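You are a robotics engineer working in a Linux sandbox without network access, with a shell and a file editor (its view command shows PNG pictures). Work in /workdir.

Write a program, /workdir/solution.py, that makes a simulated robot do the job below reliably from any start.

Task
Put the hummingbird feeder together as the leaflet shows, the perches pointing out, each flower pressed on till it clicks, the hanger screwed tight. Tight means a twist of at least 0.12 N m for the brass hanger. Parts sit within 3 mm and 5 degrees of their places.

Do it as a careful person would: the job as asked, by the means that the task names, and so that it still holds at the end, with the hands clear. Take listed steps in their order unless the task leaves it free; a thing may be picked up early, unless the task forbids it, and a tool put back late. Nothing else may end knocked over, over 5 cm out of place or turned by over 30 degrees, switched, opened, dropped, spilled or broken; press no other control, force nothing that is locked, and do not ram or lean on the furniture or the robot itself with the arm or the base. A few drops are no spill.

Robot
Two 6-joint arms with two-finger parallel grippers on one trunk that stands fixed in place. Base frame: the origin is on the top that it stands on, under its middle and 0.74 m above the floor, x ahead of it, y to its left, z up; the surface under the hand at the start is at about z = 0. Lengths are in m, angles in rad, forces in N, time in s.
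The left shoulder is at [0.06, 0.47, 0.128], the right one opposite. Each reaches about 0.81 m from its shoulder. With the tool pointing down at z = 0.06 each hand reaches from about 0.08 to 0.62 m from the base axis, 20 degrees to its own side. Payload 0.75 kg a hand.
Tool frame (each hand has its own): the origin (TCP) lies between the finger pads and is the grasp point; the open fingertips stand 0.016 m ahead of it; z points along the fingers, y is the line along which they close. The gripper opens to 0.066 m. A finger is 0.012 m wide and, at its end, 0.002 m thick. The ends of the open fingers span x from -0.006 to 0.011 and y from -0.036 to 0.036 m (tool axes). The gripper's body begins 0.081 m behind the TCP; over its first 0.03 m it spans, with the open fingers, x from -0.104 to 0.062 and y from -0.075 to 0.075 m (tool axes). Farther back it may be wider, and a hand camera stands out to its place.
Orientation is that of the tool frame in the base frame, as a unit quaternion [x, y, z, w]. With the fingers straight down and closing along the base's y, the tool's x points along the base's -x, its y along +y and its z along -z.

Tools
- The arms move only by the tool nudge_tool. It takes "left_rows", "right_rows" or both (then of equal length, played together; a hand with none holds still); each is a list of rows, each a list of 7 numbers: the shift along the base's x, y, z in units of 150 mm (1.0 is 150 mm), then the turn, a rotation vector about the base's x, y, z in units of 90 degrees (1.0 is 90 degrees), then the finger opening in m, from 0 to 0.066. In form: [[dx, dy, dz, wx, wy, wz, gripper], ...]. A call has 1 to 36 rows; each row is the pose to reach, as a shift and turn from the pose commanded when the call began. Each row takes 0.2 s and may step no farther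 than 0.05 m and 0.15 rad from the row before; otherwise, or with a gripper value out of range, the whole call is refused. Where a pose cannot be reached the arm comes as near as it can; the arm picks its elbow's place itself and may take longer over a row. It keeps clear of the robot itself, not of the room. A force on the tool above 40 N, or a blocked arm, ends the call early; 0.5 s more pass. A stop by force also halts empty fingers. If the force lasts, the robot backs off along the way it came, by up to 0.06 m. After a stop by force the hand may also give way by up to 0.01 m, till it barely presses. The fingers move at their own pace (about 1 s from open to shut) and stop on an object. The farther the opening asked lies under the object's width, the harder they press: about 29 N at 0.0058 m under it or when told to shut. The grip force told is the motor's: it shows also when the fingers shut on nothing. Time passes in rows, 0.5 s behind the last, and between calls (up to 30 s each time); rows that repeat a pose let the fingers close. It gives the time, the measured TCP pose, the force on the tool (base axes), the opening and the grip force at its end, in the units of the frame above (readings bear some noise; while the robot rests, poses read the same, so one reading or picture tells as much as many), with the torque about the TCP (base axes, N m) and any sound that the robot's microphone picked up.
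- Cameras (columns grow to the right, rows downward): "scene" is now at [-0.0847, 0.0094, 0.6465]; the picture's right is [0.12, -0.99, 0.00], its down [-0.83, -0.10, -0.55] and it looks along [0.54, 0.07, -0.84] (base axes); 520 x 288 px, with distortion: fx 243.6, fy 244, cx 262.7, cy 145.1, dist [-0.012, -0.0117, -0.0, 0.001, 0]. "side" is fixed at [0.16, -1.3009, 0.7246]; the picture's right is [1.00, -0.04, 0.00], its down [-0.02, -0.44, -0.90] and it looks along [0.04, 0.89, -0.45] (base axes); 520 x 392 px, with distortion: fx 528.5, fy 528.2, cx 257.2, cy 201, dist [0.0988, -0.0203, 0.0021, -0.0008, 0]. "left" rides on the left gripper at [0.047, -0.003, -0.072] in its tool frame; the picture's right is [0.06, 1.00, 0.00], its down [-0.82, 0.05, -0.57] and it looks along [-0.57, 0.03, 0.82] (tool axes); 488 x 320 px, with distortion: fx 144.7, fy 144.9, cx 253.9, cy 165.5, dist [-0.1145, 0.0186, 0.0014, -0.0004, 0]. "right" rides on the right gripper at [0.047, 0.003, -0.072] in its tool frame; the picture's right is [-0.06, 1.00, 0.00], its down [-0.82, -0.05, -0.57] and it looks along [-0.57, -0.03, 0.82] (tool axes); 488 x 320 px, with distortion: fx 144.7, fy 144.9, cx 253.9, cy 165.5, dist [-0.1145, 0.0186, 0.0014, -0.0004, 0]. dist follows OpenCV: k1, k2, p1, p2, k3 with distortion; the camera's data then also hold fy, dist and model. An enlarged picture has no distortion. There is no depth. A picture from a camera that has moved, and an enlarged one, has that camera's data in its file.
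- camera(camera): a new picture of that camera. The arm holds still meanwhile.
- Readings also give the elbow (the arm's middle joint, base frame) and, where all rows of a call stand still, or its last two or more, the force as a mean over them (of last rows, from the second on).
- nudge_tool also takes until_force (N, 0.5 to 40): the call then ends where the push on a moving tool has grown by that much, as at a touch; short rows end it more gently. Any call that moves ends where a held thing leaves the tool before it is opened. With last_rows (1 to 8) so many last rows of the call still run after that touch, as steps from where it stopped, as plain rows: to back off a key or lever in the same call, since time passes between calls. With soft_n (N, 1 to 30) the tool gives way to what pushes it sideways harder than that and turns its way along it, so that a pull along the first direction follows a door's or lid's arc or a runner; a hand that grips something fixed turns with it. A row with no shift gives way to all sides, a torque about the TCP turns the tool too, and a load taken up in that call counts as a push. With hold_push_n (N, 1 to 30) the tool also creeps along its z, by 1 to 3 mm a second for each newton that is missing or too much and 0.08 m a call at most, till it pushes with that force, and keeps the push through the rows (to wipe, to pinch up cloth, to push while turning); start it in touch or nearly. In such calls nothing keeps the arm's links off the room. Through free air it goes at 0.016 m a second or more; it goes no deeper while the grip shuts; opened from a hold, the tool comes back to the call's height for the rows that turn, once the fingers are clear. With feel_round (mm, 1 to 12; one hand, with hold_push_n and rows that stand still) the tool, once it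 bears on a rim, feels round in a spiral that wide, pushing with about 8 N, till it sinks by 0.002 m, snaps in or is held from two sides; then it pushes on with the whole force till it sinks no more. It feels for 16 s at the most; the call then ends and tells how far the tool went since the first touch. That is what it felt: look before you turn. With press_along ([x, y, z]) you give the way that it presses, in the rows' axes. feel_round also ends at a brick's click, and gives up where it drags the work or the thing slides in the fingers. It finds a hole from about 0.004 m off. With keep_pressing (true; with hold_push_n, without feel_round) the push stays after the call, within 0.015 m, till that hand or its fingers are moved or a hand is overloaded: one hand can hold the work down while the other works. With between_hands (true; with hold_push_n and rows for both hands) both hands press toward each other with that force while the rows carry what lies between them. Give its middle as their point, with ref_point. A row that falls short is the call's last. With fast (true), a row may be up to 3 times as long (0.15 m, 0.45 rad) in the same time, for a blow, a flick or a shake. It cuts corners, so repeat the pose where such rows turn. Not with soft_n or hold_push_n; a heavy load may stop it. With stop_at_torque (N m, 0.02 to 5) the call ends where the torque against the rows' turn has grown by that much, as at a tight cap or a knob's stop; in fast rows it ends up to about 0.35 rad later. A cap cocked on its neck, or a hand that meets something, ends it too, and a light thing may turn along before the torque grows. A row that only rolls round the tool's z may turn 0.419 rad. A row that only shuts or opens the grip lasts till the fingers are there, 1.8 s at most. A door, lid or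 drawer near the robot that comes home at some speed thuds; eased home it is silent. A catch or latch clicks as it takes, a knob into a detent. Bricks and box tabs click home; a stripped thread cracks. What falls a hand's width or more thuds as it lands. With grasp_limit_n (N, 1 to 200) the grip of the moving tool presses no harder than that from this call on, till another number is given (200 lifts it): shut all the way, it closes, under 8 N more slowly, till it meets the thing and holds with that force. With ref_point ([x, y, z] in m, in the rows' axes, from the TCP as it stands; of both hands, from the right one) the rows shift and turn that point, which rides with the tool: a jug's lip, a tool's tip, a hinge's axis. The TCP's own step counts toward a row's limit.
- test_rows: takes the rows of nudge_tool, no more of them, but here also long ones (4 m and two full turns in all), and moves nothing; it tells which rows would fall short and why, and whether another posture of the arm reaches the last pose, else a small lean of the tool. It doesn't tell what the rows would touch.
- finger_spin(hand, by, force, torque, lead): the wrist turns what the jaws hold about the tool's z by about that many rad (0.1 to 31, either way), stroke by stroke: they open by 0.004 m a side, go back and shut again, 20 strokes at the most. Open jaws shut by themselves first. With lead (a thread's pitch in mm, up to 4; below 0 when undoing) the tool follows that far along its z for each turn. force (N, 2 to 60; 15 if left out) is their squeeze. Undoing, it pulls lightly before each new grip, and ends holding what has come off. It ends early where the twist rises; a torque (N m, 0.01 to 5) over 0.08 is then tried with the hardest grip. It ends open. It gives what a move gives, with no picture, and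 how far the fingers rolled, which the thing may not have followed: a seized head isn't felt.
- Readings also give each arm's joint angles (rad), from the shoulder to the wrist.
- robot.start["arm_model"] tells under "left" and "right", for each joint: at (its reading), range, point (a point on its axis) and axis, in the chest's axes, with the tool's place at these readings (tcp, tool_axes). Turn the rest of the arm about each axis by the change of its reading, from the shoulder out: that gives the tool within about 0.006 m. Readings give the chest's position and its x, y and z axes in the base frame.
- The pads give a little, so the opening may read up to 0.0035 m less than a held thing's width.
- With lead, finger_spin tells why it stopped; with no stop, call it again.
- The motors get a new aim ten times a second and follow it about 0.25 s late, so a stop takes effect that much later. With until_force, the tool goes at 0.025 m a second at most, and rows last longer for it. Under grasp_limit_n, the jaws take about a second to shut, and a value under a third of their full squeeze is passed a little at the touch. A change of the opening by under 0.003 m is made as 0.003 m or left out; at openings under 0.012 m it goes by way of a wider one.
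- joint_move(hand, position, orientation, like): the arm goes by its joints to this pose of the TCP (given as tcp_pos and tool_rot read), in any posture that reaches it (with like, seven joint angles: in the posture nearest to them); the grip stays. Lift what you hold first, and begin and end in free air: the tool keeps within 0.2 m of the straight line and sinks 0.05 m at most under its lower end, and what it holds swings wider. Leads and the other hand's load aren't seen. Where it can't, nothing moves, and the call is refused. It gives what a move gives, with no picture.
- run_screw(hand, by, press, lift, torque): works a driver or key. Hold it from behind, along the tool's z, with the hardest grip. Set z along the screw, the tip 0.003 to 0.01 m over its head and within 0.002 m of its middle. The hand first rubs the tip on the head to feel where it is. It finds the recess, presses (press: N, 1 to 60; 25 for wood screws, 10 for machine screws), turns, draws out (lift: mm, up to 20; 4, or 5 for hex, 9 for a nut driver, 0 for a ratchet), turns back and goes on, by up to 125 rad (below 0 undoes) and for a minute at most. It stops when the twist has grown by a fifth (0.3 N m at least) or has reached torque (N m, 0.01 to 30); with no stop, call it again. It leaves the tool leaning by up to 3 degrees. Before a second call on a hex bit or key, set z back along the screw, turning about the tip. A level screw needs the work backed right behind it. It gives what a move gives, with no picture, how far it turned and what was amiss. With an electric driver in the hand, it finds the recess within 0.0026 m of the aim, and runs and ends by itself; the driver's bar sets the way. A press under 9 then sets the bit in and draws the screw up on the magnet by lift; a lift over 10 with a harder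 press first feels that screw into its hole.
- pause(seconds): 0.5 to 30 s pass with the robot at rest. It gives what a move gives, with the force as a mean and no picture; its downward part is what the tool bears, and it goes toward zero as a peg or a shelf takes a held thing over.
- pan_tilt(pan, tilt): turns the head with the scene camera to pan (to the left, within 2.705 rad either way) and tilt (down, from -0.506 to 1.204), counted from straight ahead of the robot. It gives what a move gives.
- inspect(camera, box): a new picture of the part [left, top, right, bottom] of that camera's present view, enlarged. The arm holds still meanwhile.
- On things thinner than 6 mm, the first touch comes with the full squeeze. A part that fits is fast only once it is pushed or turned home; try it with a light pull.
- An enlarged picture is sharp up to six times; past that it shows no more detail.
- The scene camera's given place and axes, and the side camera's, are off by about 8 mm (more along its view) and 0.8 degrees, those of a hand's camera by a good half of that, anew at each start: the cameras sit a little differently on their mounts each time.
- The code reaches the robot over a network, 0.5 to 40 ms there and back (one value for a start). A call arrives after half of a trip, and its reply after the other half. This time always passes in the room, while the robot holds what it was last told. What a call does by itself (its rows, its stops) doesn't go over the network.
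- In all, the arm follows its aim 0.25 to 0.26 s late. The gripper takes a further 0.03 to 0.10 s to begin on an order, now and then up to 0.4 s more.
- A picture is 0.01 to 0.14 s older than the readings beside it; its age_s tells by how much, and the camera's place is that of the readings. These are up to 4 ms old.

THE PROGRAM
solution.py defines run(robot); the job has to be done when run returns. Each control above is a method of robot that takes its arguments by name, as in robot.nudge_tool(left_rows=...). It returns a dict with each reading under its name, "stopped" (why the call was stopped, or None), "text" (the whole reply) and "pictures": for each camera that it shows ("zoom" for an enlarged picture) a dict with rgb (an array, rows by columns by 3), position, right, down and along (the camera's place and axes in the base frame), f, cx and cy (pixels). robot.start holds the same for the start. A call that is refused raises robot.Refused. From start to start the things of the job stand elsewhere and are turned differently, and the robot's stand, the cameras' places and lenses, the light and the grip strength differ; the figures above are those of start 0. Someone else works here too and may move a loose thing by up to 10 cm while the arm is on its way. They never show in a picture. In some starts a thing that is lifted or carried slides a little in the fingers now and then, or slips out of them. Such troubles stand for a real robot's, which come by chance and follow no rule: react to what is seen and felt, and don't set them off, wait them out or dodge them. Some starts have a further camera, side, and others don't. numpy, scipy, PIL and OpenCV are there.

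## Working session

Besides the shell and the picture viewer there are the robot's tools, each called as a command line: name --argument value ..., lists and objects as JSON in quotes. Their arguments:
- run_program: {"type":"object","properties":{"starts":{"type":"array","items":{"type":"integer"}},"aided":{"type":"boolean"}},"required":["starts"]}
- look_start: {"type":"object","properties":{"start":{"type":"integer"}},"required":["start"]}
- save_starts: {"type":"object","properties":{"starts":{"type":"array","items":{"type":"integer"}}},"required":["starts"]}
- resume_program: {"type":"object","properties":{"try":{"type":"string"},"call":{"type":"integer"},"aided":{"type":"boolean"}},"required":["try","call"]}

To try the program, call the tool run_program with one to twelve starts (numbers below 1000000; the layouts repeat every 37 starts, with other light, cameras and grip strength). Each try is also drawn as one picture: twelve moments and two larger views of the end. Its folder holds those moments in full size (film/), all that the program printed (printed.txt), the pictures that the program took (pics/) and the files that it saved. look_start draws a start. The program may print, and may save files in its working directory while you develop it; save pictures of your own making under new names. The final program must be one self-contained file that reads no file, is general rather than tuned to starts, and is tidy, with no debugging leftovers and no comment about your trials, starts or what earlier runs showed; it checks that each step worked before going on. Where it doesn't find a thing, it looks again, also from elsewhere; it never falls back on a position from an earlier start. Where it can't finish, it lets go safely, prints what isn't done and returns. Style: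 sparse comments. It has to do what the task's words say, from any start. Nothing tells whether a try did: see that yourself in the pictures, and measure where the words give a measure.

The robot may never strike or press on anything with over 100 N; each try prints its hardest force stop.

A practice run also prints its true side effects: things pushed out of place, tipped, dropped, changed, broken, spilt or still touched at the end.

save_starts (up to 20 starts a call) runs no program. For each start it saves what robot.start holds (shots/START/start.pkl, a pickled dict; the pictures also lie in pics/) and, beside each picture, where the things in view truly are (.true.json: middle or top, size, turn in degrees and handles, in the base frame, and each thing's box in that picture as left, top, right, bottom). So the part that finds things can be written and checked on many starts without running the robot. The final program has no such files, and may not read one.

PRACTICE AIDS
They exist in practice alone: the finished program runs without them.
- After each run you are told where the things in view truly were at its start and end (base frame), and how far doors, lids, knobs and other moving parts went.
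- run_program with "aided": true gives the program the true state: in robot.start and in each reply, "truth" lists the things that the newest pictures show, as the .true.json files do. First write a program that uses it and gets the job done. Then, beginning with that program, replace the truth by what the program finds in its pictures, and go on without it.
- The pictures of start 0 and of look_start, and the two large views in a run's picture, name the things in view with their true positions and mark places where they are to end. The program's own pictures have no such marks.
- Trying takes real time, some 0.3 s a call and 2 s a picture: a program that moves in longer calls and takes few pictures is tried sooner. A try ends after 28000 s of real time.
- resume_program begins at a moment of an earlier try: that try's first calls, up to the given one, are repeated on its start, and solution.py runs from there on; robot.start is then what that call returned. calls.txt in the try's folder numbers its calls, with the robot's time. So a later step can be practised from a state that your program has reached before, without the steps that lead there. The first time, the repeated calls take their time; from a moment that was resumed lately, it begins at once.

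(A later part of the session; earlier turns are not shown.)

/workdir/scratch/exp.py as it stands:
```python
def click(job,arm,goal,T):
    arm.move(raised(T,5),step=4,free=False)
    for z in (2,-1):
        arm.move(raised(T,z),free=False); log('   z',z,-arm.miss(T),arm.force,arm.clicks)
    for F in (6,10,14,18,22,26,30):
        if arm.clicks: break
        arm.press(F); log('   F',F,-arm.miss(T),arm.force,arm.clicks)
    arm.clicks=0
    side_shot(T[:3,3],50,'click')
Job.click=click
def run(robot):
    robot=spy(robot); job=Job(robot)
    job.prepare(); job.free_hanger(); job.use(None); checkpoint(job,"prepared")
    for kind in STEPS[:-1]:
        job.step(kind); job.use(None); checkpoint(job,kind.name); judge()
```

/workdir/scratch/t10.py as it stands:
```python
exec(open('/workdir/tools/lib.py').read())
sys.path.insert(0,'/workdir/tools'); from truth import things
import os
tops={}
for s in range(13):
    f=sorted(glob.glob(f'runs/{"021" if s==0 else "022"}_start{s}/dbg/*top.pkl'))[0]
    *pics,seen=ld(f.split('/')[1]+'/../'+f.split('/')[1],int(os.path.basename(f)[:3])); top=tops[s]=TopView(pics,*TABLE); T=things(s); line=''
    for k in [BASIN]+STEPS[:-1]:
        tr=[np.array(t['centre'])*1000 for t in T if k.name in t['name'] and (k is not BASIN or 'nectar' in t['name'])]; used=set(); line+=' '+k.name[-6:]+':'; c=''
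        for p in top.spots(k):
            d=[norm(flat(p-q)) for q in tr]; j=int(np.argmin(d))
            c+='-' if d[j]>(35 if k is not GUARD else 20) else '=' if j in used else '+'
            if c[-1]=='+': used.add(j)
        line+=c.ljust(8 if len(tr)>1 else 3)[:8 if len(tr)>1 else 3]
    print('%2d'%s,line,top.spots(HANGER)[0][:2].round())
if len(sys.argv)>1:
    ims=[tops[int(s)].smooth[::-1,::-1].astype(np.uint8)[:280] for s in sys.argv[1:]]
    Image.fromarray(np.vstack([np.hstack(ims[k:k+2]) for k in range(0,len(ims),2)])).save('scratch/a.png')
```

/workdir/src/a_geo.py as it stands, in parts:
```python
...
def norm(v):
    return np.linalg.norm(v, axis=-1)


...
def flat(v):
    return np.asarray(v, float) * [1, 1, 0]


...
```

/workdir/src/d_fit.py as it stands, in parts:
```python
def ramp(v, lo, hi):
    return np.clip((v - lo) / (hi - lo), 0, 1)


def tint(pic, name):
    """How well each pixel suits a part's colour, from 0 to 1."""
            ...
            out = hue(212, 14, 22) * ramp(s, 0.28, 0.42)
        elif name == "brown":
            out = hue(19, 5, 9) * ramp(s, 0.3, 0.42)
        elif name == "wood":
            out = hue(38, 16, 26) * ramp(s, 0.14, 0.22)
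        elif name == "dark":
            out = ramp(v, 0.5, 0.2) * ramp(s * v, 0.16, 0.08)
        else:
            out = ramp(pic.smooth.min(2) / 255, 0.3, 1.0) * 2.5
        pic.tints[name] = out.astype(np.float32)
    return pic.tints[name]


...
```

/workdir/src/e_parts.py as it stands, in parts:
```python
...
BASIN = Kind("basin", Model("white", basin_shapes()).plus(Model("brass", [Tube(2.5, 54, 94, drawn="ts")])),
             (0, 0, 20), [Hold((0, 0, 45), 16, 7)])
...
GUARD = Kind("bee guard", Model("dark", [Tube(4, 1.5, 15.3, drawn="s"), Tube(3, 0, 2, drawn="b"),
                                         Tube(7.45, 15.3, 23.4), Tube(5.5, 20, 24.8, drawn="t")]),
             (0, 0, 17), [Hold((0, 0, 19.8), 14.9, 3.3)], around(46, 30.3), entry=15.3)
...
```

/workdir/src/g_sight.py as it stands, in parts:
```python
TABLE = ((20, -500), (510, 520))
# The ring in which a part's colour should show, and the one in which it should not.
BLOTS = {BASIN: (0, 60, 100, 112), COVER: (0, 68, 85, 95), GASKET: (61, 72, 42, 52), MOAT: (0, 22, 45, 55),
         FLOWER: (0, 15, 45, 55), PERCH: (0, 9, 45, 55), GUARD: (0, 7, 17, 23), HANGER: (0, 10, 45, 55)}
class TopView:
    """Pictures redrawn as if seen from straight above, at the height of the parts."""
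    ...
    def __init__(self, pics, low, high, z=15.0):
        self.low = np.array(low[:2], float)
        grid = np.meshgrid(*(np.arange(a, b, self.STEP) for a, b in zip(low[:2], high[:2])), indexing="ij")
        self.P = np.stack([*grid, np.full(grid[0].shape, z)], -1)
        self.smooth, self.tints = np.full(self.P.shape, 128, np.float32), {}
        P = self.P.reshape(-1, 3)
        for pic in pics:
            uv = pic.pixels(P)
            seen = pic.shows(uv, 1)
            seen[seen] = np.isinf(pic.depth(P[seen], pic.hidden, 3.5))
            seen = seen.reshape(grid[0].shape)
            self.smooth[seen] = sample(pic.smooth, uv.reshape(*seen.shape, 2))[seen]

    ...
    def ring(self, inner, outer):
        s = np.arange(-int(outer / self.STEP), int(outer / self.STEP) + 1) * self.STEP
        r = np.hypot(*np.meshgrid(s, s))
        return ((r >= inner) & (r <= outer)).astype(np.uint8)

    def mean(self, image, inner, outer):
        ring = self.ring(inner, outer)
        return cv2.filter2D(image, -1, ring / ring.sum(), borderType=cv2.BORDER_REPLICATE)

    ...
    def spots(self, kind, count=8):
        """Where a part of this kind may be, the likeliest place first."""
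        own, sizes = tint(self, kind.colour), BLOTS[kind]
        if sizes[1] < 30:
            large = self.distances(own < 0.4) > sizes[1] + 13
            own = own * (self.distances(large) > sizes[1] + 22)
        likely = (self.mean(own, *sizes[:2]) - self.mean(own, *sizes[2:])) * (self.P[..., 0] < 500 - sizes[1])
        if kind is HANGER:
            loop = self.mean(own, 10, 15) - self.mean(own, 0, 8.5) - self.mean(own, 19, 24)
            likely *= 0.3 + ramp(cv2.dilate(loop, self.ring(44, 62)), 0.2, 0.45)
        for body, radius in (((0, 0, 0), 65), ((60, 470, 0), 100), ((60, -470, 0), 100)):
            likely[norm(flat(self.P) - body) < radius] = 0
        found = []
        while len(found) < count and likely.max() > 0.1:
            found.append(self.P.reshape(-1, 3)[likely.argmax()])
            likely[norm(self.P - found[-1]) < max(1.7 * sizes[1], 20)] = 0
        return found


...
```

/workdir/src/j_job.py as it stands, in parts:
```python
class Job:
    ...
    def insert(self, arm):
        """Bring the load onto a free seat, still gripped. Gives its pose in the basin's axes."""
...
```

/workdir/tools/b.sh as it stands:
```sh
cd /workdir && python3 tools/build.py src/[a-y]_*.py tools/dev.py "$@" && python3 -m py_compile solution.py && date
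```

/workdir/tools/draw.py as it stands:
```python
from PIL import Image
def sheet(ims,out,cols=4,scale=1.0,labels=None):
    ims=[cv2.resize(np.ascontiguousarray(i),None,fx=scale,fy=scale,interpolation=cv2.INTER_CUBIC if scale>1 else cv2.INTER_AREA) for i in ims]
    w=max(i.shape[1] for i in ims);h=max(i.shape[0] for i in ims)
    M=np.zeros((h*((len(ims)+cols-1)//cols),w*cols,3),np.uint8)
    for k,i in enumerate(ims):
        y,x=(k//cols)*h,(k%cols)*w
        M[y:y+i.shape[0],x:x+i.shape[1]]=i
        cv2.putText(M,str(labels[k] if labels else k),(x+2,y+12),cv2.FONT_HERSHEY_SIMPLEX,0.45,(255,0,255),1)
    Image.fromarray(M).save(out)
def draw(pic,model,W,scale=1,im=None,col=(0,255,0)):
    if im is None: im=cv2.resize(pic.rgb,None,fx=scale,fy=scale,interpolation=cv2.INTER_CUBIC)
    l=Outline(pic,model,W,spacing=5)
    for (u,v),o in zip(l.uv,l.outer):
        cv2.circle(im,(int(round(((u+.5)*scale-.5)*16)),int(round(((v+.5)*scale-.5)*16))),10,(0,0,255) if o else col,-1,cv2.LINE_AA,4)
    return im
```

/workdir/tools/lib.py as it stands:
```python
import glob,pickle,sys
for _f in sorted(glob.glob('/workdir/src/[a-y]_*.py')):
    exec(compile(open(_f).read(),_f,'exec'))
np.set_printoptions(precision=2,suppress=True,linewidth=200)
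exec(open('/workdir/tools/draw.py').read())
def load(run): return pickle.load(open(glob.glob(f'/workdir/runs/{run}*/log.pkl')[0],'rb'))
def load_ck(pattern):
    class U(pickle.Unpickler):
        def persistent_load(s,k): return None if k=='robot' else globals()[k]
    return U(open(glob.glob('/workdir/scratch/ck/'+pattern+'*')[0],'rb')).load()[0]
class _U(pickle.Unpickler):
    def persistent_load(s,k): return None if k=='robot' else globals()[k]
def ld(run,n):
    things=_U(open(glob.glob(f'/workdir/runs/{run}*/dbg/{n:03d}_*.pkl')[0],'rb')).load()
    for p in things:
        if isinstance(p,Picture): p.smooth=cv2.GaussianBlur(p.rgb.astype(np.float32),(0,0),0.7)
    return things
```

View /workdir/scratch/a.png

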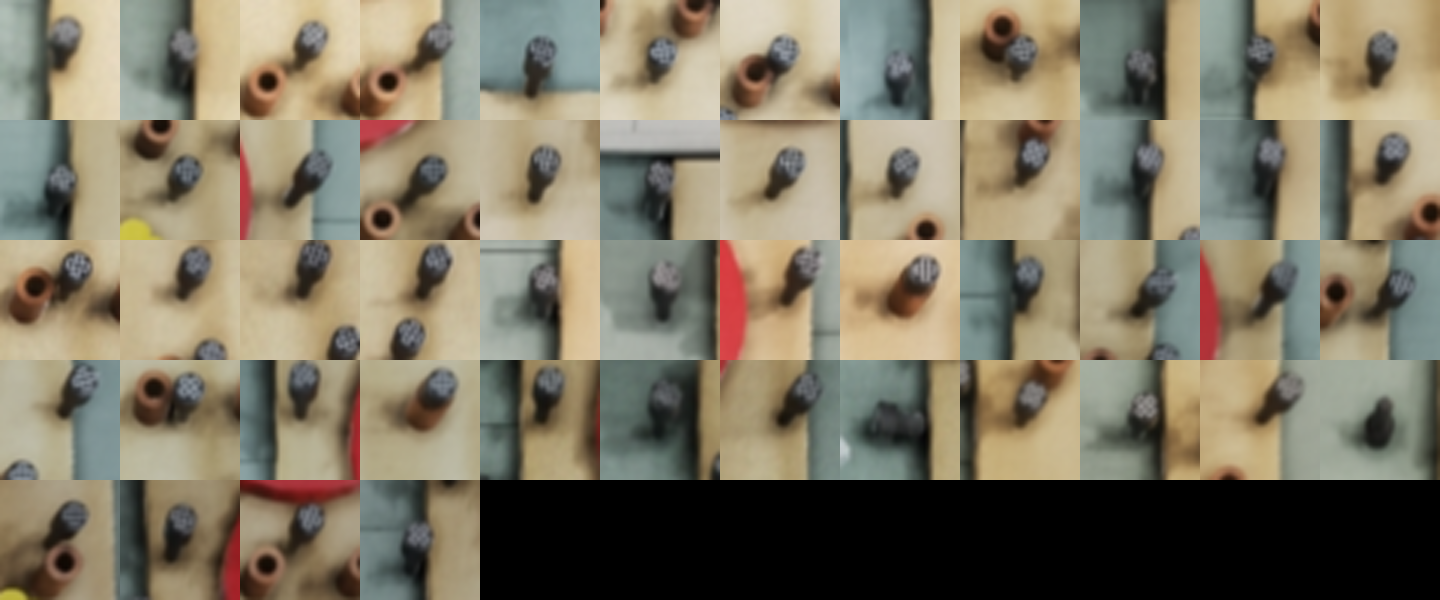

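```bash
cd /workdir && cat > scratch/t12.py <<'E'
exec(open('/workdir/tools/lib.py').read())
data=pickle.load(open('scratch/tops.pkl','rb'))
def mk(sm,P):
    t=TopView([],*TABLE); t.smooth=sm; return t
def peaks(t,likely,n=8,r=20):
    likely=likely*(t.P[...,0]<493)
    for body, radius in (((0, 0, 0), 65), ((60, 470, 0), 110), ((60, -470, 0), 110)): likely[norm(flat(t.P) - body) < radius] = 0
    out=[]
    while len(out)<n:
        out.append((t.P.reshape(-1,3)[likely.argmax()],likely.max())); likely[norm(t.P-out[-1][0])<r]=0
    return out
def guard(t):
    r,g,b=np.moveaxis(t.smooth,2,0)
    slate=ramp((g-(r+b)/2)/(g+25),0.04,0.01)*ramp(np.abs(r-b)/(g+25),0.26,0.14)*ramp(g,175,135)
    near=cv2.dilate(np.max([tint(t,n) for n in ('blue',)],0),t.ring(0,1))
    return t.mean(slate,0,7)-t.mean(slate,17,23),slate
ims=[]
for s,(sm,P,G,b) in enumerate(data):
    t=mk(sm,P); L,slate=guard(t)
    line=' '.join('%s%.2f'%('+',v) if any(norm(flat(p-q))<18 for q in G) else '-%.2f(%d,%d)'%(v,p[0],p[1]) for p,v in peaks(t,L,7))
    w=tint(t,'white'); Lb=t.mean(w,0,64)-t.mean(w,76,86)
    print(s,line,'| basin',[(round(norm(flat(p-b))),round(float(v),2)) for p,v in peaks(t,Lb*(t.P[...,0]<440),2,100)])
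    ims.append((slate[::-1,::-1][:280]*255).astype(np.uint8))
Image.fromarray(np.vstack([np.hstack(ims[k:k+2]) for k in range(0,8,2)])).save('scratch/a.png')
E
python3 scratch/t12.py
```

```text
0 +0.92 +0.90 +0.85 +0.85 -0.38(20,-366) -0.29(20,367) -0.18(143,356) | basin [(4, 0.61), (493, 0.54)]
1 +0.94 +0.94 +0.92 +0.91 -0.50(93,364) -0.50(93,-362) -0.45(402,-285) | basin [(220, 0.69), (422, 0.64)]
2 +0.98 +0.98 +0.94 +0.92 -0.48(90,362) -0.38(39,359) -0.37(69,359) | basin [(2, 0.7), (416, 0.57)]
3 +0.95 +0.93 +0.92 +0.87 -0.46(98,358) -0.44(155,412) -0.39(116,371) | basin [(1, 0.6), (380, 0.42)]
4 +0.98 +0.97 +0.96 +0.91 -0.53(486,35) -0.44(84,362) -0.41(492,199) | basin [(198, 0.65), (387, 0.59)]
5 +0.99 +0.98 +0.97 +0.95 -0.48(168,433) -0.39(170,460) -0.38(171,496) | basin [(208, 0.58), (20, 0.52)]
6 -0.99(330,-176) -0.99(410,-173) +0.98 -0.98(368,-189) -0.50(305,-450) -0.49(96,-357) -0.48(405,-348) | basin [(12, 0.54), (405, 0.39)]
7 +0.96 +0.95 -0.90(407,-275) +0.88 -0.54(374,-483) -0.51(153,412) -0.50(96,359) | basin [(435, 0.7), (7, 0.48)]
8 +0.92 +0.91 +0.91 +0.90 -0.47(95,365) -0.36(23,365) -0.22(116,302) | basin [(6, 0.59), (386, 0.48)]
9 -0.99(281,-231) -0.97(329,-263) -0.96(420,-50) +0.96 -0.33(485,434) -0.29(383,-464) -0.24(480,329) | basin [(24, 0.5), (491, 0.42)]
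10 -0.89(329,-321) +0.88 +0.83 +0.73 -0.29(20,367) -0.25(482,230) -0.24(95,365) | basin [(9, 0.58), (376, 0.45)]
11 +0.90 +0.90 -0.85(321,-368) +0.50 -0.39(95,365) -0.35(23,365) -0.18(42,361) | basin [(406, 0.49), (6, 0.47)]
12 +0.99 +0.98 +0.98 +0.96 -0.51(87,361) -0.49(473,242) -0.49(102,-368) | basin [(2, 0.53), (381, 0.45)]
```

```bash
cd /workdir && python3 - <<'E'
import sys; sys.path.insert(0,'tools'); from sub import sub
sub('d','''        else:
            out = ramp(pic.smooth.min(2) / 255, 0.3, 1.0) * 2.5
''','''        elif name == "slate":
            r, g, b = np.moveaxis(pic.smooth + 25, 2, 0)
            out = ramp((r + b) / (2 * g), 0.96, 0.99) * ramp(np.abs(r - b) / g, 0.26, 0.14) * ramp(g, 200, 160)
        else:
            out = ramp(pic.smooth.min(2) / 255, 0.3, 1.0) * 2.5 * ramp(s, 0.3, 0.18)
''')
sub('g','BASIN: (0, 60, 100, 112)','BASIN: (0, 64, 76, 86)')
sub('g','own, sizes = tint(self, kind.colour), BLOTS[kind]','own, sizes = tint(self, "slate" if kind is GUARD else kind.colour), BLOTS[kind]')
sub('g','''self.smooth, self.tints = np.full(self.P.shape, 128, np.float32), {}''','''self.smooth, self.tints = np.full(self.P.shape, (115, 130, 120), np.float32), {}''')
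E
python3 scratch/t10.py; sh tools/b.sh scratch/exp.py
```

```text
 0  basin:+-- perch:++++===- gasket:+-  cover:+-   guard:++++---- flower:++++--=- t moat:+=  [292. 338.]
 1  basin:--+ perch:++++==== gasket:+-  cover:+--  guard:++++---- flower:+++-+--= t moat:+=  [270. 350.]
 2  basin:+-- perch:+++=+-=- gasket:+-  cover:+-   guard:++++---- flower:++++--=- t moat:+=  [436. 428.]
 3  basin:+-- perch:++++=-== gasket:+-  cover:+-   guard:++++---- flower:+++--==- t moat:+=  [264. 342.]
 4  basin:--- perch:++++==== gasket:+-  cover:+-   guard:++++---- flower:++-+-=-= t moat:+-  [413. 404.]
 5  basin:--+ perch:++++==== gasket:+-  cover:+--  guard:---+---- flower:+++--+=- t moat:-+  [328. 370.]
 6  basin:+-- perch:++-+===+ gasket:+-  cover:+--  guard:+-+----- flower:++-++=-= t moat:+=  [456. 322.]
 7  basin:-+- perch:++++==== gasket:+-  cover:+-   guard:++------ flower:+++-+=-- t moat:+=  [413. 169.]
 8  basin:+-- perch:++++=-== gasket:+-  cover:+-   guard:+++----- flower:++-++-=- t moat:+=  [480. 355.]
 9  basin:+-- perch:++++==== gasket:+-  cover:+-   guard:++-+---- flower:+++-+--= t moat:+=  [310. 464.]
10  basin:+-- perch:++++=-== gasket:+-  cover:+-   guard:-+++---- flower:++++--=- t moat:+=  [226. 160.]
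11  basin:--+ perch:++++===- gasket:+   cover:+--  guard:++-+---- flower:++++--=- t moat:+=  [144. 271.]
12  basin:+-- perch:++++===- gasket:+-  cover:+-   guard:++++---- flower:+++-+-=- t moat:+=  [212. 367.]
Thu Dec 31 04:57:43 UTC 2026
```

```bash
cd /workdir && cat > scratch/t13.py <<'E'
exec(open('/workdir/scratch/t12.py').read().split('def guard')[0])
for s,(sm,P,G,b) in enumerate(data):
    t=mk(sm,P); w=ramp(sm.min(2)/255,0.3,1)*2.5; line=''
    for own,out in ((w*(1-tint(t,'wood')),w),(tint(t,'white'),w),(w,w)):
        Lb=t.mean(own,0,64)-t.mean(out,76,86)
        line+=str([(round(norm(flat(p-b))),round(float(v),2)) for p,v in peaks(t,Lb*(t.P[...,0]<440),2,100)]).ljust(32)
    # every direction must be darker
    Lb=t.mean(w,0,64)-cv2.dilate(t.mean(w,0,5),t.ring(99,101))
    print(s,line,[(round(norm(flat(p-b))),round(float(v),2)) for p,v in peaks(t,(Lb+1)*(t.P[...,0]<440),2,100)])
E
python3 scratch/t13.py
```

```text
0 [(4, 0.61), (493, 0.54)]        [(4, 0.61), (493, 0.53)]        [(4, 0.61), (493, 0.54)]         [(3, 1.52), (604, 1.05)]
1 [(422, 0.64), (4, 0.6)]         [(422, 0.64), (4, 0.6)]         [(220, 0.69), (422, 0.64)]       [(7, 1.55), (216, 1.1)]
2 [(2, 0.69), (416, 0.57)]        [(2, 0.69), (416, 0.57)]        [(2, 0.7), (416, 0.57)]          [(10, 1.58), (611, 1.04)]
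3 [(1, 0.6), (425, 0.28)]         [(1, 0.6), (383, 0.34)]         [(1, 0.6), (380, 0.42)]          [(8, 1.59), (426, 0.98)]
4 [(389, 0.51), (423, 0.48)]      [(387, 0.56), (198, 0.51)]      [(198, 0.65), (387, 0.59)]       [(6, 1.48), (539, 1.06)]
5 [(20, 0.51), (425, 0.4)]        [(20, 0.51), (401, 0.44)]       [(208, 0.58), (20, 0.52)]        [(3, 1.57), (207, 1.07)]
6 [(12, 0.54), (433, 0.37)]       [(12, 0.54), (433, 0.37)]       [(12, 0.54), (405, 0.39)]        [(4, 1.63), (463, 1.01)]
7 [(435, 0.68), (7, 0.48)]        [(435, 0.68), (7, 0.48)]        [(435, 0.7), (7, 0.48)]          [(4, 1.44), (369, 1.01)]
8 [(6, 0.59), (392, 0.39)]        [(6, 0.59), (386, 0.45)]        [(6, 0.59), (386, 0.48)]         [(4, 1.67), (533, 1.06)]
9 [(24, 0.5), (493, 0.42)]        [(24, 0.5), (497, 0.42)]        [(24, 0.5), (491, 0.42)]         [(5, 1.45), (390, 1.08)]
10 [(9, 0.58), (385, 0.32)]        [(9, 0.58), (382, 0.37)]        [(9, 0.58), (376, 0.45)]         [(1, 1.61), (536, 1.05)]
11 [(6, 0.46), (446, 0.36)]        [(6, 0.47), (445, 0.36)]        [(406, 0.49), (6, 0.47)]         [(4, 1.51), (466, 0.99)]
12 [(2, 0.53), (384, 0.33)]        [(2, 0.53), (382, 0.4)]         [(2, 0.53), (381, 0.45)]         [(12, 1.54), (357, 0.99)]
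```

```bash
cd /workdir && python3 - <<'E'
import sys; sys.path.insert(0,'tools'); from sub import sub
sub('d',' * 2.5 * ramp(s, 0.3, 0.18)',' * 2.5')
sub('g','BASIN: (0, 64, 76, 86)','BASIN: (0, 64, 99, 101)')
sub('g','''        likely = (self.mean(own, *sizes[:2]) - self.mean(own, *sizes[2:])) * (self.P[..., 0] < 500 - sizes[1])
''','''        outside = cv2.dilate(self.mean(own, 0, 5), self.ring(*sizes[2:])) if kind is BASIN else self.mean(own, *sizes[2:])
        likely = (self.mean(own, *sizes[:2]) - outside) * (self.P[..., 0] < 500 - sizes[1])
''')
E
python3 scratch/t10.py | cut -c1-14 | tr '\n' ' '; sh tools/b.sh scratch/exp.py
```

```text
 0  basin:+     1  basin:+-    2  basin:+     3  basin:+     4  basin:+     5  basin:+     6  basin:+     7  basin:+     8  basin:+     9  basin:+    10  basin:+    11  basin:+    12  basin:+    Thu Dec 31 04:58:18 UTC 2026
```

run_program --starts '[0,1,2,3]' --aided true

```text
start 0: the program crashed; ended at 644 s after 569 calls; force stops 0; side effects: none; picture: runs/023_start0/film.png
truly, at the start (base frame, m): nectar basin middle [0.201, 0.066, 0.047], turned 49.0 degrees; feeder perch middle [0.188, 0.275, 0.018], turned -79.0 degrees; feeder perch middle [0.157, 0.366, 0.013], turned -83.0 degrees; feeder perch middle [0.268, 0.243, 0.018], turned 90.0 degrees; feeder perch middle [0.219, 0.363, 0.018], turned 8.0 degrees; basin gasket middle [0.391, 0.264, 0.015], turned -90.0 degrees; feeder cover middle [0.394, -0.262, 0.027], turned 5.0 degrees; bee guard middle [0.347, -0.094, 0.023], turned -14.0 degrees; bee guard middle [0.409, -0.082, 0.013], turned -71.0 degrees; bee guard middle [0.283, -0.195, 0.023], turned -50.0 degrees; bee guard middle [0.283, -0.297, 0.023], turned 88.0 degrees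; ant moat middle [0.355, 0.382, 0.023], turned -90.0 degrees; feeder flower middle [0.157, -0.08, 0.011], turned 173.0 degrees; feeder flower middle [0.135, -0.159, 0.011], turned -98.0 degrees; feeder flower middle [0.15, -0.263, 0.014], turned -83.0 degrees; feeder flower middle [0.184, -0.343, 0.014], turned 8.0 degrees
truly, at the end (base frame, m): nectar basin middle [0.242, 0.049, 0.047], turned 12.0 degrees; feeder perch middle [0.19, -0.032, 0.016], turned -123.0 degrees; feeder perch middle [0.162, 0.102, 0.016], turned 147.0 degrees; feeder perch middle [0.295, 0.13, 0.016], turned 57.0 degrees; feeder perch middle [0.323, -0.003, 0.016], turned -33.0 degrees; basin gasket middle [0.242, 0.05, 0.027], turned 153.0 degrees; feeder cover middle [0.242, 0.05, 0.044], turned 12.0 degrees; bee guard middle [0.204, 0.075, 0.042], turned -142.0 degrees; bee guard middle [0.217, 0.011, 0.042], turned -86.0 degrees; bee guard middle [0.283, -0.195, 0.023], turned -50.0 degrees; bee guard middle [0.281, 0.025, 0.042], turned 20.0 degrees; ant moat middle [0.356, 0.382, 0.023], turned -90.0 degrees; feeder flower middle [0.157, -0.08, 0.011], turned 173.0 degrees; feeder flower middle [0.135, -0.159, 0.011], turned -98.0 degrees; feeder flower middle [0.15, -0.263, 0.014], turned -83.0 degrees; feeder flower middle [0.184, -0.343, 0.014], turned 8.0 degrees
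4 -0.9 10.2]F1 ![ 0.5 -1.4  5.1]F2
[ 511   572]   seat ![-0.4 -1.6  0.2]F6 ![ 0.  -0.2  0.2]F8
[ 515   575]   feeder #101 score 0.87/0.74 share 0.49 [-0.1 -0.2  1.9 -0.1 -0.7  0.1]
[ 515   575]   follow bee guard #102 score 0.95/0.87 share 0.62 [ 1.1  0.3 -3.1  2.  -1.6  0.1]
No bee guard sits well on the seat.
[ 515   575]   confirm bee guard False real 817
[ 518   584] identify bee guard [205.9  65.6] #103 score 0.80/0.87 share 1.00 [201.9  73.5  28.1] tilt 2@89 yaw -0
[ 518   584]   grasp left goal_for width 14.9 pitch 0 tilt 2 side 104 skew [0. 0. 0.] tests 4
[ 520   587]   follow bee guard #104 score 0.71/0.91 share 1.00 [-0.6  0.9  1.9  0.9  0.1 -0.2]
[ 526   593]   picked gap 13.6 force 28.8
[ 526   593]   vantage [ 0.  0. 45.] tilt 1 side -17 at [197.5  74.   63. ]
[ 528   598]   held #105 score 0.72/0.70 share 0.48 hold moved [-0.9  0.1 -0.3] [0.1 0.3 0.1]
[ 529   598]   feeder #106 score 0.83/0.79 share 0.54 [-1.1  1.1 -0.2  0.  -0.1 -1.2]
[ 536   605]   lower [-0.7  0.  20. ] [-0.5  1.2 18.8] [-0.2  0.8 18.8] [-0.2 -0.4 19.1] ![ 0.2 -0.2 12.8]F3 ![-0.2 -0.3 10.2]F2
[ 538   608]   seat ![-0.3  0.5  1.4]F3 ![-0.  -0.2 -0.2]F9
[ 542   611]   feeder #107 score 0.92/0.69 share 0.44 [ 0.4  0.1  1.1 -0.1 -0.5  0. ]
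[ 542   611]   follow bee guard #108 score 0.00/0.00 share 0.00 [0. 0. 0. 0. 0. 0.]
No bee guard sits well on the seat.
[ 542   611]   confirm bee guard False real 864
[ 544   616] identify bee guard [206.   66.5] #109 score 0.89/0.77 share 1.00 [203.3  73.4  27.5] tilt 2@94 yaw 0
[ 544   616]   grasp left goal_for width 14.9 pitch 0 tilt 2 side 109 skew [0. 0. 0.] tests 4
[ 546   619]   follow bee guard #110 score 0.73/0.92 share 1.00 [-0.7  1.2  2.7  0.7  0.2 -0.1]
[ 553   626]   picked gap 13.299999999999999 force 28.4
[ 553   626]   vantage [ 0.  0. 45.] tilt 1 side -14 at [198.9  76.   62.5]
[ 555   631]   held #111 score 0.79/0.67 share 0.39 hold moved [-0.4  0.1 -0.2] [-0.1  0.3 -0. ]
[ 556   631]   feeder #112 score 0.83/0.78 share 0.50 [-0.2  0.5 -1.1  0.1  0.8 -0.3]
[ 563   638]   lower [-0.3  0.7 16.9] [ 0.5 -1.1 20.1] [-0.5  0.6 19.7] [-0.3 -0.  19.4] ![-0.5  0.9 13. ]F2 ![-0.7  0.3  9. ]F-1
[ 565   640]   seat ![-0.5  0.4  1.4]F4 ![-0.3  0.1 -0.6]F5
[ 569   644]   feeder #113 score 0.93/0.68 share 0.46 [ 0.4  0.1  0.9  0.1 -0.7 -0. ]
[ 569   644]   follow bee guard #114 score 0.96/0.80 share 0.63 [-0.6 -0.8 -3.4 -2.1  0.1 -0.2]
No bee guard sits well on the seat.
[ 569   644]   confirm bee guard False real 907
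too many troubles

start 1: the program crashed; ended at 603 s after 528 calls; force stops 0; side effects: none; picture: runs/023_start1/film.png
truly, at the start (base frame, m): nectar basin middle [0.256, 0.094, 0.047], turned 124.0 degrees; feeder perch middle [0.16, 0.312, 0.017], turned -167.0 degrees; feeder perch middle [0.193, 0.383, 0.018], turned 90.0 degrees; feeder perch middle [0.268, 0.293, 0.018], turned 90.0 degrees; feeder perch middle [0.273, 0.449, 0.018], turned 161.0 degrees; basin gasket middle [0.391, 0.314, 0.015], turned -90.0 degrees; feeder cover middle [0.386, -0.254, 0.027], turned 172.0 degrees; bee guard middle [0.463, -0.132, 0.023], turned 164.0 degrees; bee guard middle [0.236, -0.107, 0.023], turned 102.0 degrees; bee guard middle [0.271, -0.137, 0.023], turned 82.0 degrees; bee guard middle [0.396, -0.023, 0.013], turned -23.0 degrees; ant moat middle [0.355, 0.432, 0.023], turned -90.0 degrees; feeder flower middle [0.096, -0.017, 0.011], turned 113.0 degrees; feeder flower middle [0.136, -0.059, 0.014], turned -108.0 degrees; feeder flower middle [0.248, -0.29, 0.014], turned 7.0 degrees; feeder flower middle [0.114, -0.248, 0.011], turned 178.0 degrees
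truly, at the end (base frame, m): nectar basin middle [0.228, 0.089, 0.047], turned 95.0 degrees; feeder perch middle [0.302, 0.028, 0.016], turned -40.0 degrees; feeder perch middle [0.166, 0.015, 0.016], turned -130.0 degrees; feeder perch middle [0.289, 0.164, 0.016], turned 50.0 degrees; feeder perch middle [0.153, 0.151, 0.016], turned 140.0 degrees; basin gasket middle [0.228, 0.09, 0.027], turned 135.0 degrees; feeder cover middle [0.228, 0.089, 0.044], turned -174.0 degrees; bee guard middle [0.198, 0.054, 0.042], turned 126.0 degrees; bee guard middle [0.236, -0.107, 0.023], turned 102.0 degrees; bee guard middle [0.192, 0.119, 0.042], turned 70.0 degrees; bee guard middle [0.263, 0.06, 0.042], turned -140.0 degrees; ant moat middle [0.355, 0.432, 0.023], turned -90.0 degrees; feeder flower middle [0.096, -0.017, 0.011], turned 113.0 degrees; feeder flower middle [0.136, -0.059, 0.014], turned -108.0 degrees; feeder flower middle [0.248, -0.29, 0.014], turned 7.0 degrees; feeder flower middle [0.114, -0.248, 0.011], turned 178.0 degrees
tilt 5@-92 yaw 1
[ 461   520]   grasp right goal_for width 14.9 pitch 12 tilt 7 side 268 skew [0. 0. 0.] tests 4
[ 463   523]   follow bee guard #96 score 0.81/0.94 share 1.00 [-0.4  2.3  0.2  5.5  0.6 -0.4]
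[ 470   530]   picked gap 13.4 force 27.0
[ 470   530]   vantage [ 0.  0. 45.] tilt 12 side 48 at [190.5 115.9  62.8]
[ 472   536]   held #97 score 0.67/0.94 share 0.46 hold moved [ 0.3 -0.  -0. ] [-2.1  1.9  6.3]
[ 473   536]   feeder #98 score 0.88/0.82 share 0.71 [ 1.4 -0.5 -0.8  0.3 -0.3 -0.1]
[ 486   549]   lower [-0.2 -0.3 19.2] ![ 0.6  0.2 17.6]F2 ![-0.1  0.5 14.1]F2 ![-0.2 -2.  15.3]F-2 [-0.2 -2.  15.4] [ 0.2 -0.1 21.2] [-0.5  0.9 20.3] [-0.5 -0.  18.2] [-0.2  0.6 18.6] ![-0.1  1.  14.2]F2 ![-0.6  0.5 13.3]F2 ![ 0.  -0.2 17.9]F-2
[ 487   550]   vantage [ 0.  0. 45.] tilt 10 side 25 at [189.6 116.1  61.7]
[ 489   553]   held #99 score 0.69/0.84 share 0.45 hold moved [-0.  -0.   0.1] [ 0.2  0.1 -0. ]
[ 490   553]   feeder #100 score 0.85/0.80 share 0.68 [-0.2 -0.7  0.9 -0.1  0.2 -0. ]
[ 498   561]   lower [ 0.4  1.  21.2] [ 1.6 -0.2 20.1] [ 2.   3.3 20.1] [ 0.3 -1.5 17. ] [ 0.   1.3 23.1] ![-0.7 -0.2 12. ]F2 ![-1.3 -0.2  7.4]F2
[ 500   563]   seat ![-1.4 -1.5 -0.2]F-0 ![-0.8 -0.9 -1.2]F2
[ 504   567]   feeder #101 score 0.95/0.73 share 0.32 [ 2.3 -0.4 -0.3 -0.4 -1.6  0.5]
[ 504   567]   follow bee guard #102 score 0.00/0.00 share 0.00 [0. 0. 0. 0. 0. 0.]
No bee guard sits well on the seat.
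[ 504   567]   confirm bee guard False real 759
[ 508   578] identify bee guard [198.5 112.7] #103 score 0.84/0.90 share 1.00 [195.  119.1  27.5] tilt 2@102 yaw 0
[ 508   578]   grasp left goal_for width 14.9 pitch 0 tilt 2 side 102 skew [0. 0. 0.] tests 4
[ 510   580]   follow bee guard #104 score 0.68/0.95 share 1.00 [-0.1  0.7  2.6  0.8  0.4  0.1]
[ 515   586]   picked gap 13.4 force 27.1
[ 515   586]   vantage [ 0.  0. 45.] tilt 1 side -28 at [191.5 118.3  62.4]
[ 517   591]   held #105 score 0.77/0.70 share 0.39 hold moved [ 0.1  0.1 -0.4] [-0.2  0.6 -0.1]
[ 518   591]   feeder #106 score 0.80/0.75 share 0.56 [-3.3  3.6 -0.8 -0.5  0.4  0.5]
[ 522   596]   lower [ 0.2  0.1 18.9] ![-0.2  0.5 13. ]F2 ![-0.1  0.3  9.8]F2
[ 524   599]   seat ![-0.1  0.4  1.6]F2 ![-0.4 -0.2 -0.2]F10
[ 528   602]   feeder #107 score 0.92/0.67 share 0.39 [ 0.   0.9  1.7  0.6 -1.  -0.1]
[ 528   602]   follow bee guard #108 score 1.00/0.78 share 0.58 [ 1.2 -3.5 -6.  -5.5 -1.7 -1. ]
No bee guard sits well on the seat.
[ 528   602]   confirm bee guard False real 816
too many troubles

start 2: the program crashed; ended at 532 s after 430 calls; force stops 0; side effects: none; picture: runs/023_start2/film.png
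truly, at the start (base frame, m): nectar basin middle [0.226, 0.091, 0.047], turned -85.0 degrees; feeder perch middle [0.156, 0.281, 0.016], turned 124.0 degrees; feeder perch middle [0.195, 0.43, 0.018], turned 69.0 degrees; feeder perch middle [0.28, 0.346, 0.018], turned -161.0 degrees; feeder perch middle [0.303, 0.432, 0.018], turned 6.0 degrees; basin gasket middle [0.391, 0.314, 0.015], turned -90.0 degrees; feeder cover middle [0.43, -0.236, 0.025], turned -154.0 degrees; bee guard middle [0.249, -0.084, 0.023], turned -170.0 degrees; bee guard middle [0.415, -0.026, 0.013], turned 110.0 degrees; bee guard middle [0.241, -0.041, 0.023], turned -75.0 degrees; bee guard middle [0.387, -0.107, 0.023], turned 125.0 degrees; ant moat middle [0.373, 0.452, 0.023], turned 34.0 degrees; feeder flower middle [0.108, -0.003, 0.011], turned 46.0 degrees; feeder flower middle [0.125, -0.097, 0.011], turned 4.0 degrees; feeder flower middle [0.138, -0.213, 0.011], turned -128.0 degrees; feeder flower middle [0.205, -0.256, 0.021], turned -146.0 degrees
truly, at the end (base frame, m): nectar basin middle [0.247, 0.095, 0.047], turned -84.0 degrees; feeder perch middle [0.186, 0.02, 0.016], turned -129.0 degrees; feeder perch middle [0.322, 0.034, 0.016], turned -39.0 degrees; feeder perch middle [0.307, 0.17, 0.016], turned 51.0 degrees; feeder perch middle [0.171, 0.155, 0.016], turned 141.0 degrees; basin gasket middle [0.247, 0.096, 0.027], turned -70.0 degrees; feeder cover middle [0.247, 0.095, 0.044], turned 6.0 degrees; bee guard middle [0.249, -0.084, 0.023], turned -170.0 degrees; bee guard middle [0.218, 0.06, 0.042], turned 115.0 degrees; bee guard middle [0.241, -0.041, 0.023], turned -75.0 degrees; bee guard middle [0.387, -0.107, 0.023], turned 125.0 degrees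; ant moat middle [0.373, 0.452, 0.023], turned 34.0 degrees; feeder flower middle [0.108, -0.003, 0.011], turned 46.0 degrees; feeder flower middle [0.125, -0.097, 0.011], turned 4.0 degrees; feeder flower middle [0.138, -0.213, 0.011], turned -128.0 degrees; feeder flower middle [0.205, -0.256, 0.021], turned -146.0 degrees
hare 0.86 [-0.9  2.7  2.7  0.2 -0.2 -0.2]
[ 372   453]   lower [ 0.4 -3.2 18.8] [ 0.7 -2.3 19.1] [ 0.3  0.6 20. ] [-0.7  0.6 19.2] [ 0.4 -2.5 16. ] ![ 0.3  0.1 14.1]F2 ![ 0.8  0.4 13.8]F10 ![-0.3  0.  19.4]F-2 [-0.5  0.4 19.8] [-0.1  0.  19.3] ![-0.  -0.5 12.8]F3 ![ 0.4 -0.5 12.5]F7 ![ 0.1  0.8 17.4]F-3
[ 373   454]   vantage [-19.2 -16.   45. ] tilt 35 side 40 at [208.8  57.4  55.4]
[ 375   455]   held #78 score 0.93/0.80 share 0.76 hold moved [-0.  -0.   0.2] [-0.  -0.2  0.4]
[ 376   455]   feeder #79 score 0.85/0.75 share 0.80 [-0.5  0.1 -0.9 -0.4  0.6 -0.1]
[ 384   463]   lower [ 0.1 -0.4 19.7] [-0.   1.5 18.5] [-0.1  2.2 19.6] [ 0.4  1.2 19.3] [ 0.5  1.1 19.8] ![ 1.4 -1.4 12.1]F3 ![ 1.2 -1.   9.1]F1
[ 389   469]   seat ![ 1.2 -2.1  3.4]F6 ![ 1.2 -1.7  3.2]F6 ![ 0.9 -2.   2.7]F12 ![ 0.7 -2.1  2.3]F26 ![ 0.5 -2.2  2. ]F34
[ 393   475]   feeder #80 score 0.90/0.67 share 0.49 [ 0.8  0.   0.6  0.  -0.8  0.4]
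[ 393   475]   follow bee guard #81 score 0.96/0.87 share 0.62 [-1.6  0.7 -2.9  0.7  2.3 -0.8]
[ 393   475]   confirm bee guard True real 613
[ 400   483]   feeder #82 score 0.96/0.75 share 1.00 [242.8  91.8  -8.8] tilt 1@23 yaw 51
[ 400   483] survey #83
[ 402   488] identify bee guard [242.2 -31.8] #84 score 0.90/0.90 share 1.00 [249.8 -25.3  -5.3] tilt 24@-139 yaw -155
[ 402   488]   grasp right goal_for width 14.9 pitch 12 tilt 15 side 193 skew [0. 0. 0.] tests 8
[ 404   493]   follow bee guard #85 score 0.27/0.37 share 1.00 [-0.4  3.6 10.5 -4.3  1.2 -1.8]
Trying again: the bee guard is not where it was
[ 412   498]   feeder #86 score 0.96/0.75 share 1.00 [242.8  91.7  -8.9] tilt 1@23 yaw 51
[ 412   498] survey #87
[ 414   504] identify bee guard [252.7 -76.8] #88 score 0.99/0.89 share 1.00 [259.1 -70.   -3.9] tilt 23@-144 yaw -176
[ 414   504]   grasp right goal_for width 14.9 pitch 12 tilt 11 side 36 skew [0. 0. 0.] tests 8
[ 417   512]   follow bee guard #89 score 0.23/0.36 share 1.00 [ 7.   8.4 -0.5  5.9 -1.8  0.5]
Trying again: the bee guard is not where it was
[ 426   522]   feeder #90 score 0.97/0.75 share 1.00 [242.8  91.8  -8.8] tilt 1@22 yaw 51
[ 426   522] survey #91
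[ 428   528] identify bee guard [252.7 -75.3] #92 score 0.99/0.91 share 1.00 [259.6 -69.5  -2.9] tilt 25@-147 yaw -157
[ 428   528]   grasp right goal_for width 14.9 pitch 12 tilt 16 side 185 skew [0. 0. 0.] tests 8
[ 430   532]   follow bee guard #93 score 0.28/0.42 share 1.00 [-8.4  8.  -7.5  1.9 10.1 -0.7]
Trying again: the bee guard is not where it was
too many troubles

start 3: the program crashed; ended at 562 s after 497 calls; force stops 0; side effects: none; picture: runs/023_start3/film.png
truly, at the start (base frame, m): nectar basin middle [0.25, 0.0, 0.047], turned -47.0 degrees; feeder perch middle [0.193, 0.193, 0.018], turned 90.0 degrees; feeder perch middle [0.193, 0.265, 0.018], turned 102.0 degrees; feeder perch middle [0.276, 0.209, 0.018], turned 54.0 degrees; feeder perch middle [0.158, 0.348, 0.016], turned -179.0 degrees; basin gasket middle [0.391, 0.214, 0.015], turned -90.0 degrees; feeder cover middle [0.38, -0.25, 0.027], turned -90.0 degrees; bee guard middle [0.336, -0.132, 0.013], turned -81.0 degrees; bee guard middle [0.238, -0.186, 0.023], turned -6.0 degrees; bee guard middle [0.387, -0.348, 0.023], turned 30.0 degrees; bee guard middle [0.285, -0.296, 0.023], turned 92.0 degrees; ant moat middle [0.349, 0.349, 0.023], turned 12.0 degrees; feeder flower middle [0.119, -0.198, 0.011], turned 95.0 degrees; feeder flower middle [0.197, -0.159, 0.021], turned 80.0 degrees; feeder flower middle [0.187, -0.329, 0.021], turned 127.0 degrees; feeder flower middle [0.17, -0.387, 0.011], turned -99.0 degrees
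truly, at the end (base frame, m): nectar basin middle [0.175, 0.011, 0.047], turned -1.0 degrees; feeder perch middle [0.109, 0.081, 0.016], turned 134.0 degrees; feeder perch middle [0.242, -0.059, 0.016], turned -46.0 degrees; feeder perch middle [0.245, 0.077, 0.016], turned 44.0 degrees; feeder perch middle [0.105, -0.056, 0.016], turned -136.0 degrees; basin gasket middle [0.175, 0.01, 0.027], turned 166.0 degrees; feeder cover middle [0.175, 0.011, 0.044], turned -91.0 degrees; bee guard middle [0.336, -0.132, 0.013], turned -81.0 degrees; bee guard middle [0.207, -0.022, 0.042], turned -82.0 degrees; bee guard middle [0.208, 0.043, 0.042], turned 43.0 degrees; bee guard middle [0.142, -0.022, 0.042], turned -74.0 degrees; ant moat middle [0.349, 0.349, 0.023], turned 12.0 degrees; feeder flower middle [0.119, -0.198, 0.011], turned 95.0 degrees; feeder flower middle [0.197, -0.159, 0.021], turned 80.0 degrees; feeder flower middle [0.187, -0.329, 0.021], turned 127.0 degrees; feeder flower middle [0.17, -0.387, 0.011], turned -99.0 degrees
297.5   11.6] tilt 2@178 yaw 0
[ 434   482]   grasp right goal_for width 14.9 pitch 0 tilt 2 side 208 skew [0. 0. 0.] tests 37
[ 436   484]   follow bee guard #88 score 0.90/0.92 share 1.00 [-0.5 -0.4  0.4  0.   1.1  0.1]
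[ 440   490]   picked gap 13.6 force 28.1
[ 440   490]   vantage [ 0.  0. 45.] tilt 0 side 40 at [147.3 -23.   59. ]
[ 443   497]   held #89 score 0.70/0.88 share 0.53 hold moved [-0.5 -0.   0.3] [-0.2  0.4  0.6]
[ 444   497]   feeder #90 score 0.83/0.77 share 0.59 [-1.7  0.2  1.  -0.2 -0.2  0. ]
[ 449   503]   lower [ 0.2 -2.1 19.4] [ 0.2  0.2 18.3] ![ 0.  -0.9 13.1]F2 ![ 0.1  0.  10.3]F-0
[ 451   505]   seat ![ 0.4 -0.3  2.7]F2 ![ 0.7 -0.5  0. ]F9
[ 455   509]   feeder #91 score 0.90/0.74 share 0.49 [-0.2 -0.   0.5 -0.1 -0.3  0.1]
[ 455   509]   follow bee guard #92 score 0.96/0.87 share 0.64 [ 0.8  1.6 -2.2  0.6 -1.2 -0.1]
[ 455   509]   confirm bee guard True real 633
[ 458   516] identify bee guard [ 341.2 -133.8] #93 score 0.77/0.70 share 1.00 [ 343.8 -128.2    8.8] tilt 24@-119 yaw -120
[ 458   516]   grasp right goal_for width 14.9 pitch 0 tilt 24 side 61 skew [0. 0. 0.] tests 37
[ 461   523]   follow bee guard #94 score 0.85/0.49 share 1.00 [ 10.4   1.8 -11.3   2.6 -16.4   4. ]
Trying again: the right arm cannot reach [ 334. -142.   61.]
[ 469   530]   feeder #95 score 0.96/0.79 share 1.00 [180.2   3.7  -8.8] tilt 0@95 yaw 43
[ 469   530] survey #96
[ 471   534] identify bee guard [ 393.7 -348.3] #97 score 0.97/0.93 share 1.00 [ 390.7 -350.4   11.3] tilt 1@159 yaw -0
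[ 471   534]   grasp right goal_for width 14.9 pitch 0 tilt 1 side 189 skew [0. 0. 0.] tests 37
[ 473   537]   follow bee guard #98 score 0.76/0.94 share 1.00 [-0.8 -0.3  2.3  0.5  0.5 -0.5]
[ 480   544]   picked gap 13.2 force 27.9
[ 480   544]   vantage [ 0.  0. 45.] tilt 1 side 203 at [215.3  39.9  63.6]
[ 482   548]   held #99 score 0.78/0.81 share 0.38 hold moved [-0.5  0.1  1. ] [-0.5  0.2  0.1]
[ 483   548]   feeder #100 score 0.83/0.77 share 0.51 [ 1.9  1.3 -0.3  0.3  0.5 -0.2]
[ 491   555]   lower [-0.5 -2.3 17.8] [-1.3 -0.4 17.9] [-0.2  0.5 17.1] [ 0.8  0.2 20.2] [ 0.1  0.1 17.7] ![-0.2 -0.  13.1]F3 ![-0.1 -0.4  9. ]F2
[ 493   558]   seat ![ 0.8 -0.1  2.5]F2 ![ 0.5  0.1 -0.8]F7
[ 497   562]   feeder #101 score 0.78/0.79 share 0.45 [ 0.6  0.3 -0.   0.  -0.1 -0.2]
[ 497   562]   follow bee guard #102 score 0.97/0.84 share 0.64 [ 0.8 -0.3 -3.2 -0.7 -1.2 -0.2]
No bee guard sits well on the seat.
[ 497   562]   confirm bee guard False real 709
too many troubles
```

```bash
cd /workdir; ls; wc -l src/* tools/* scratch/exp*.py; ls runs | tail -20
```

```text
__pycache__
old
pics
runs
scratch
shots
solution.py
src
start0
tools
  233 src/a_geo.py
   70 src/b_chain.py
   78 src/c_picture.py
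  151 src/d_fit.py
  119 src/e_parts.py
  277 src/f_arm.py
  174 src/g_sight.py
   67 src/h_calibrate.py
  170 src/i_plan.py
  420 src/j_job.py
    1 tools/b.sh
    5 tools/build.py
    9 tools/dbg.py
  138 tools/dev.py
   16 tools/draw.py
   17 tools/lib.py
   15 tools/mont.py
    3 tools/sub.py
   19 tools/truth.py
   15 scratch/exp.py
   20 scratch/exp_keep.py
   15 scratch/exp_keep2.py
   15 scratch/exp_main.py
    4 scratch/exp_survey.py
 2051 total
018_start0
019_start0
020_start0
021_start0
022_start1
022_start10
022_start11
022_start12
022_start2
022_start3
022_start4
022_start5
022_start6
022_start7
022_start8
022_start9
023_start0
023_start1
023_start2
023_start3
```

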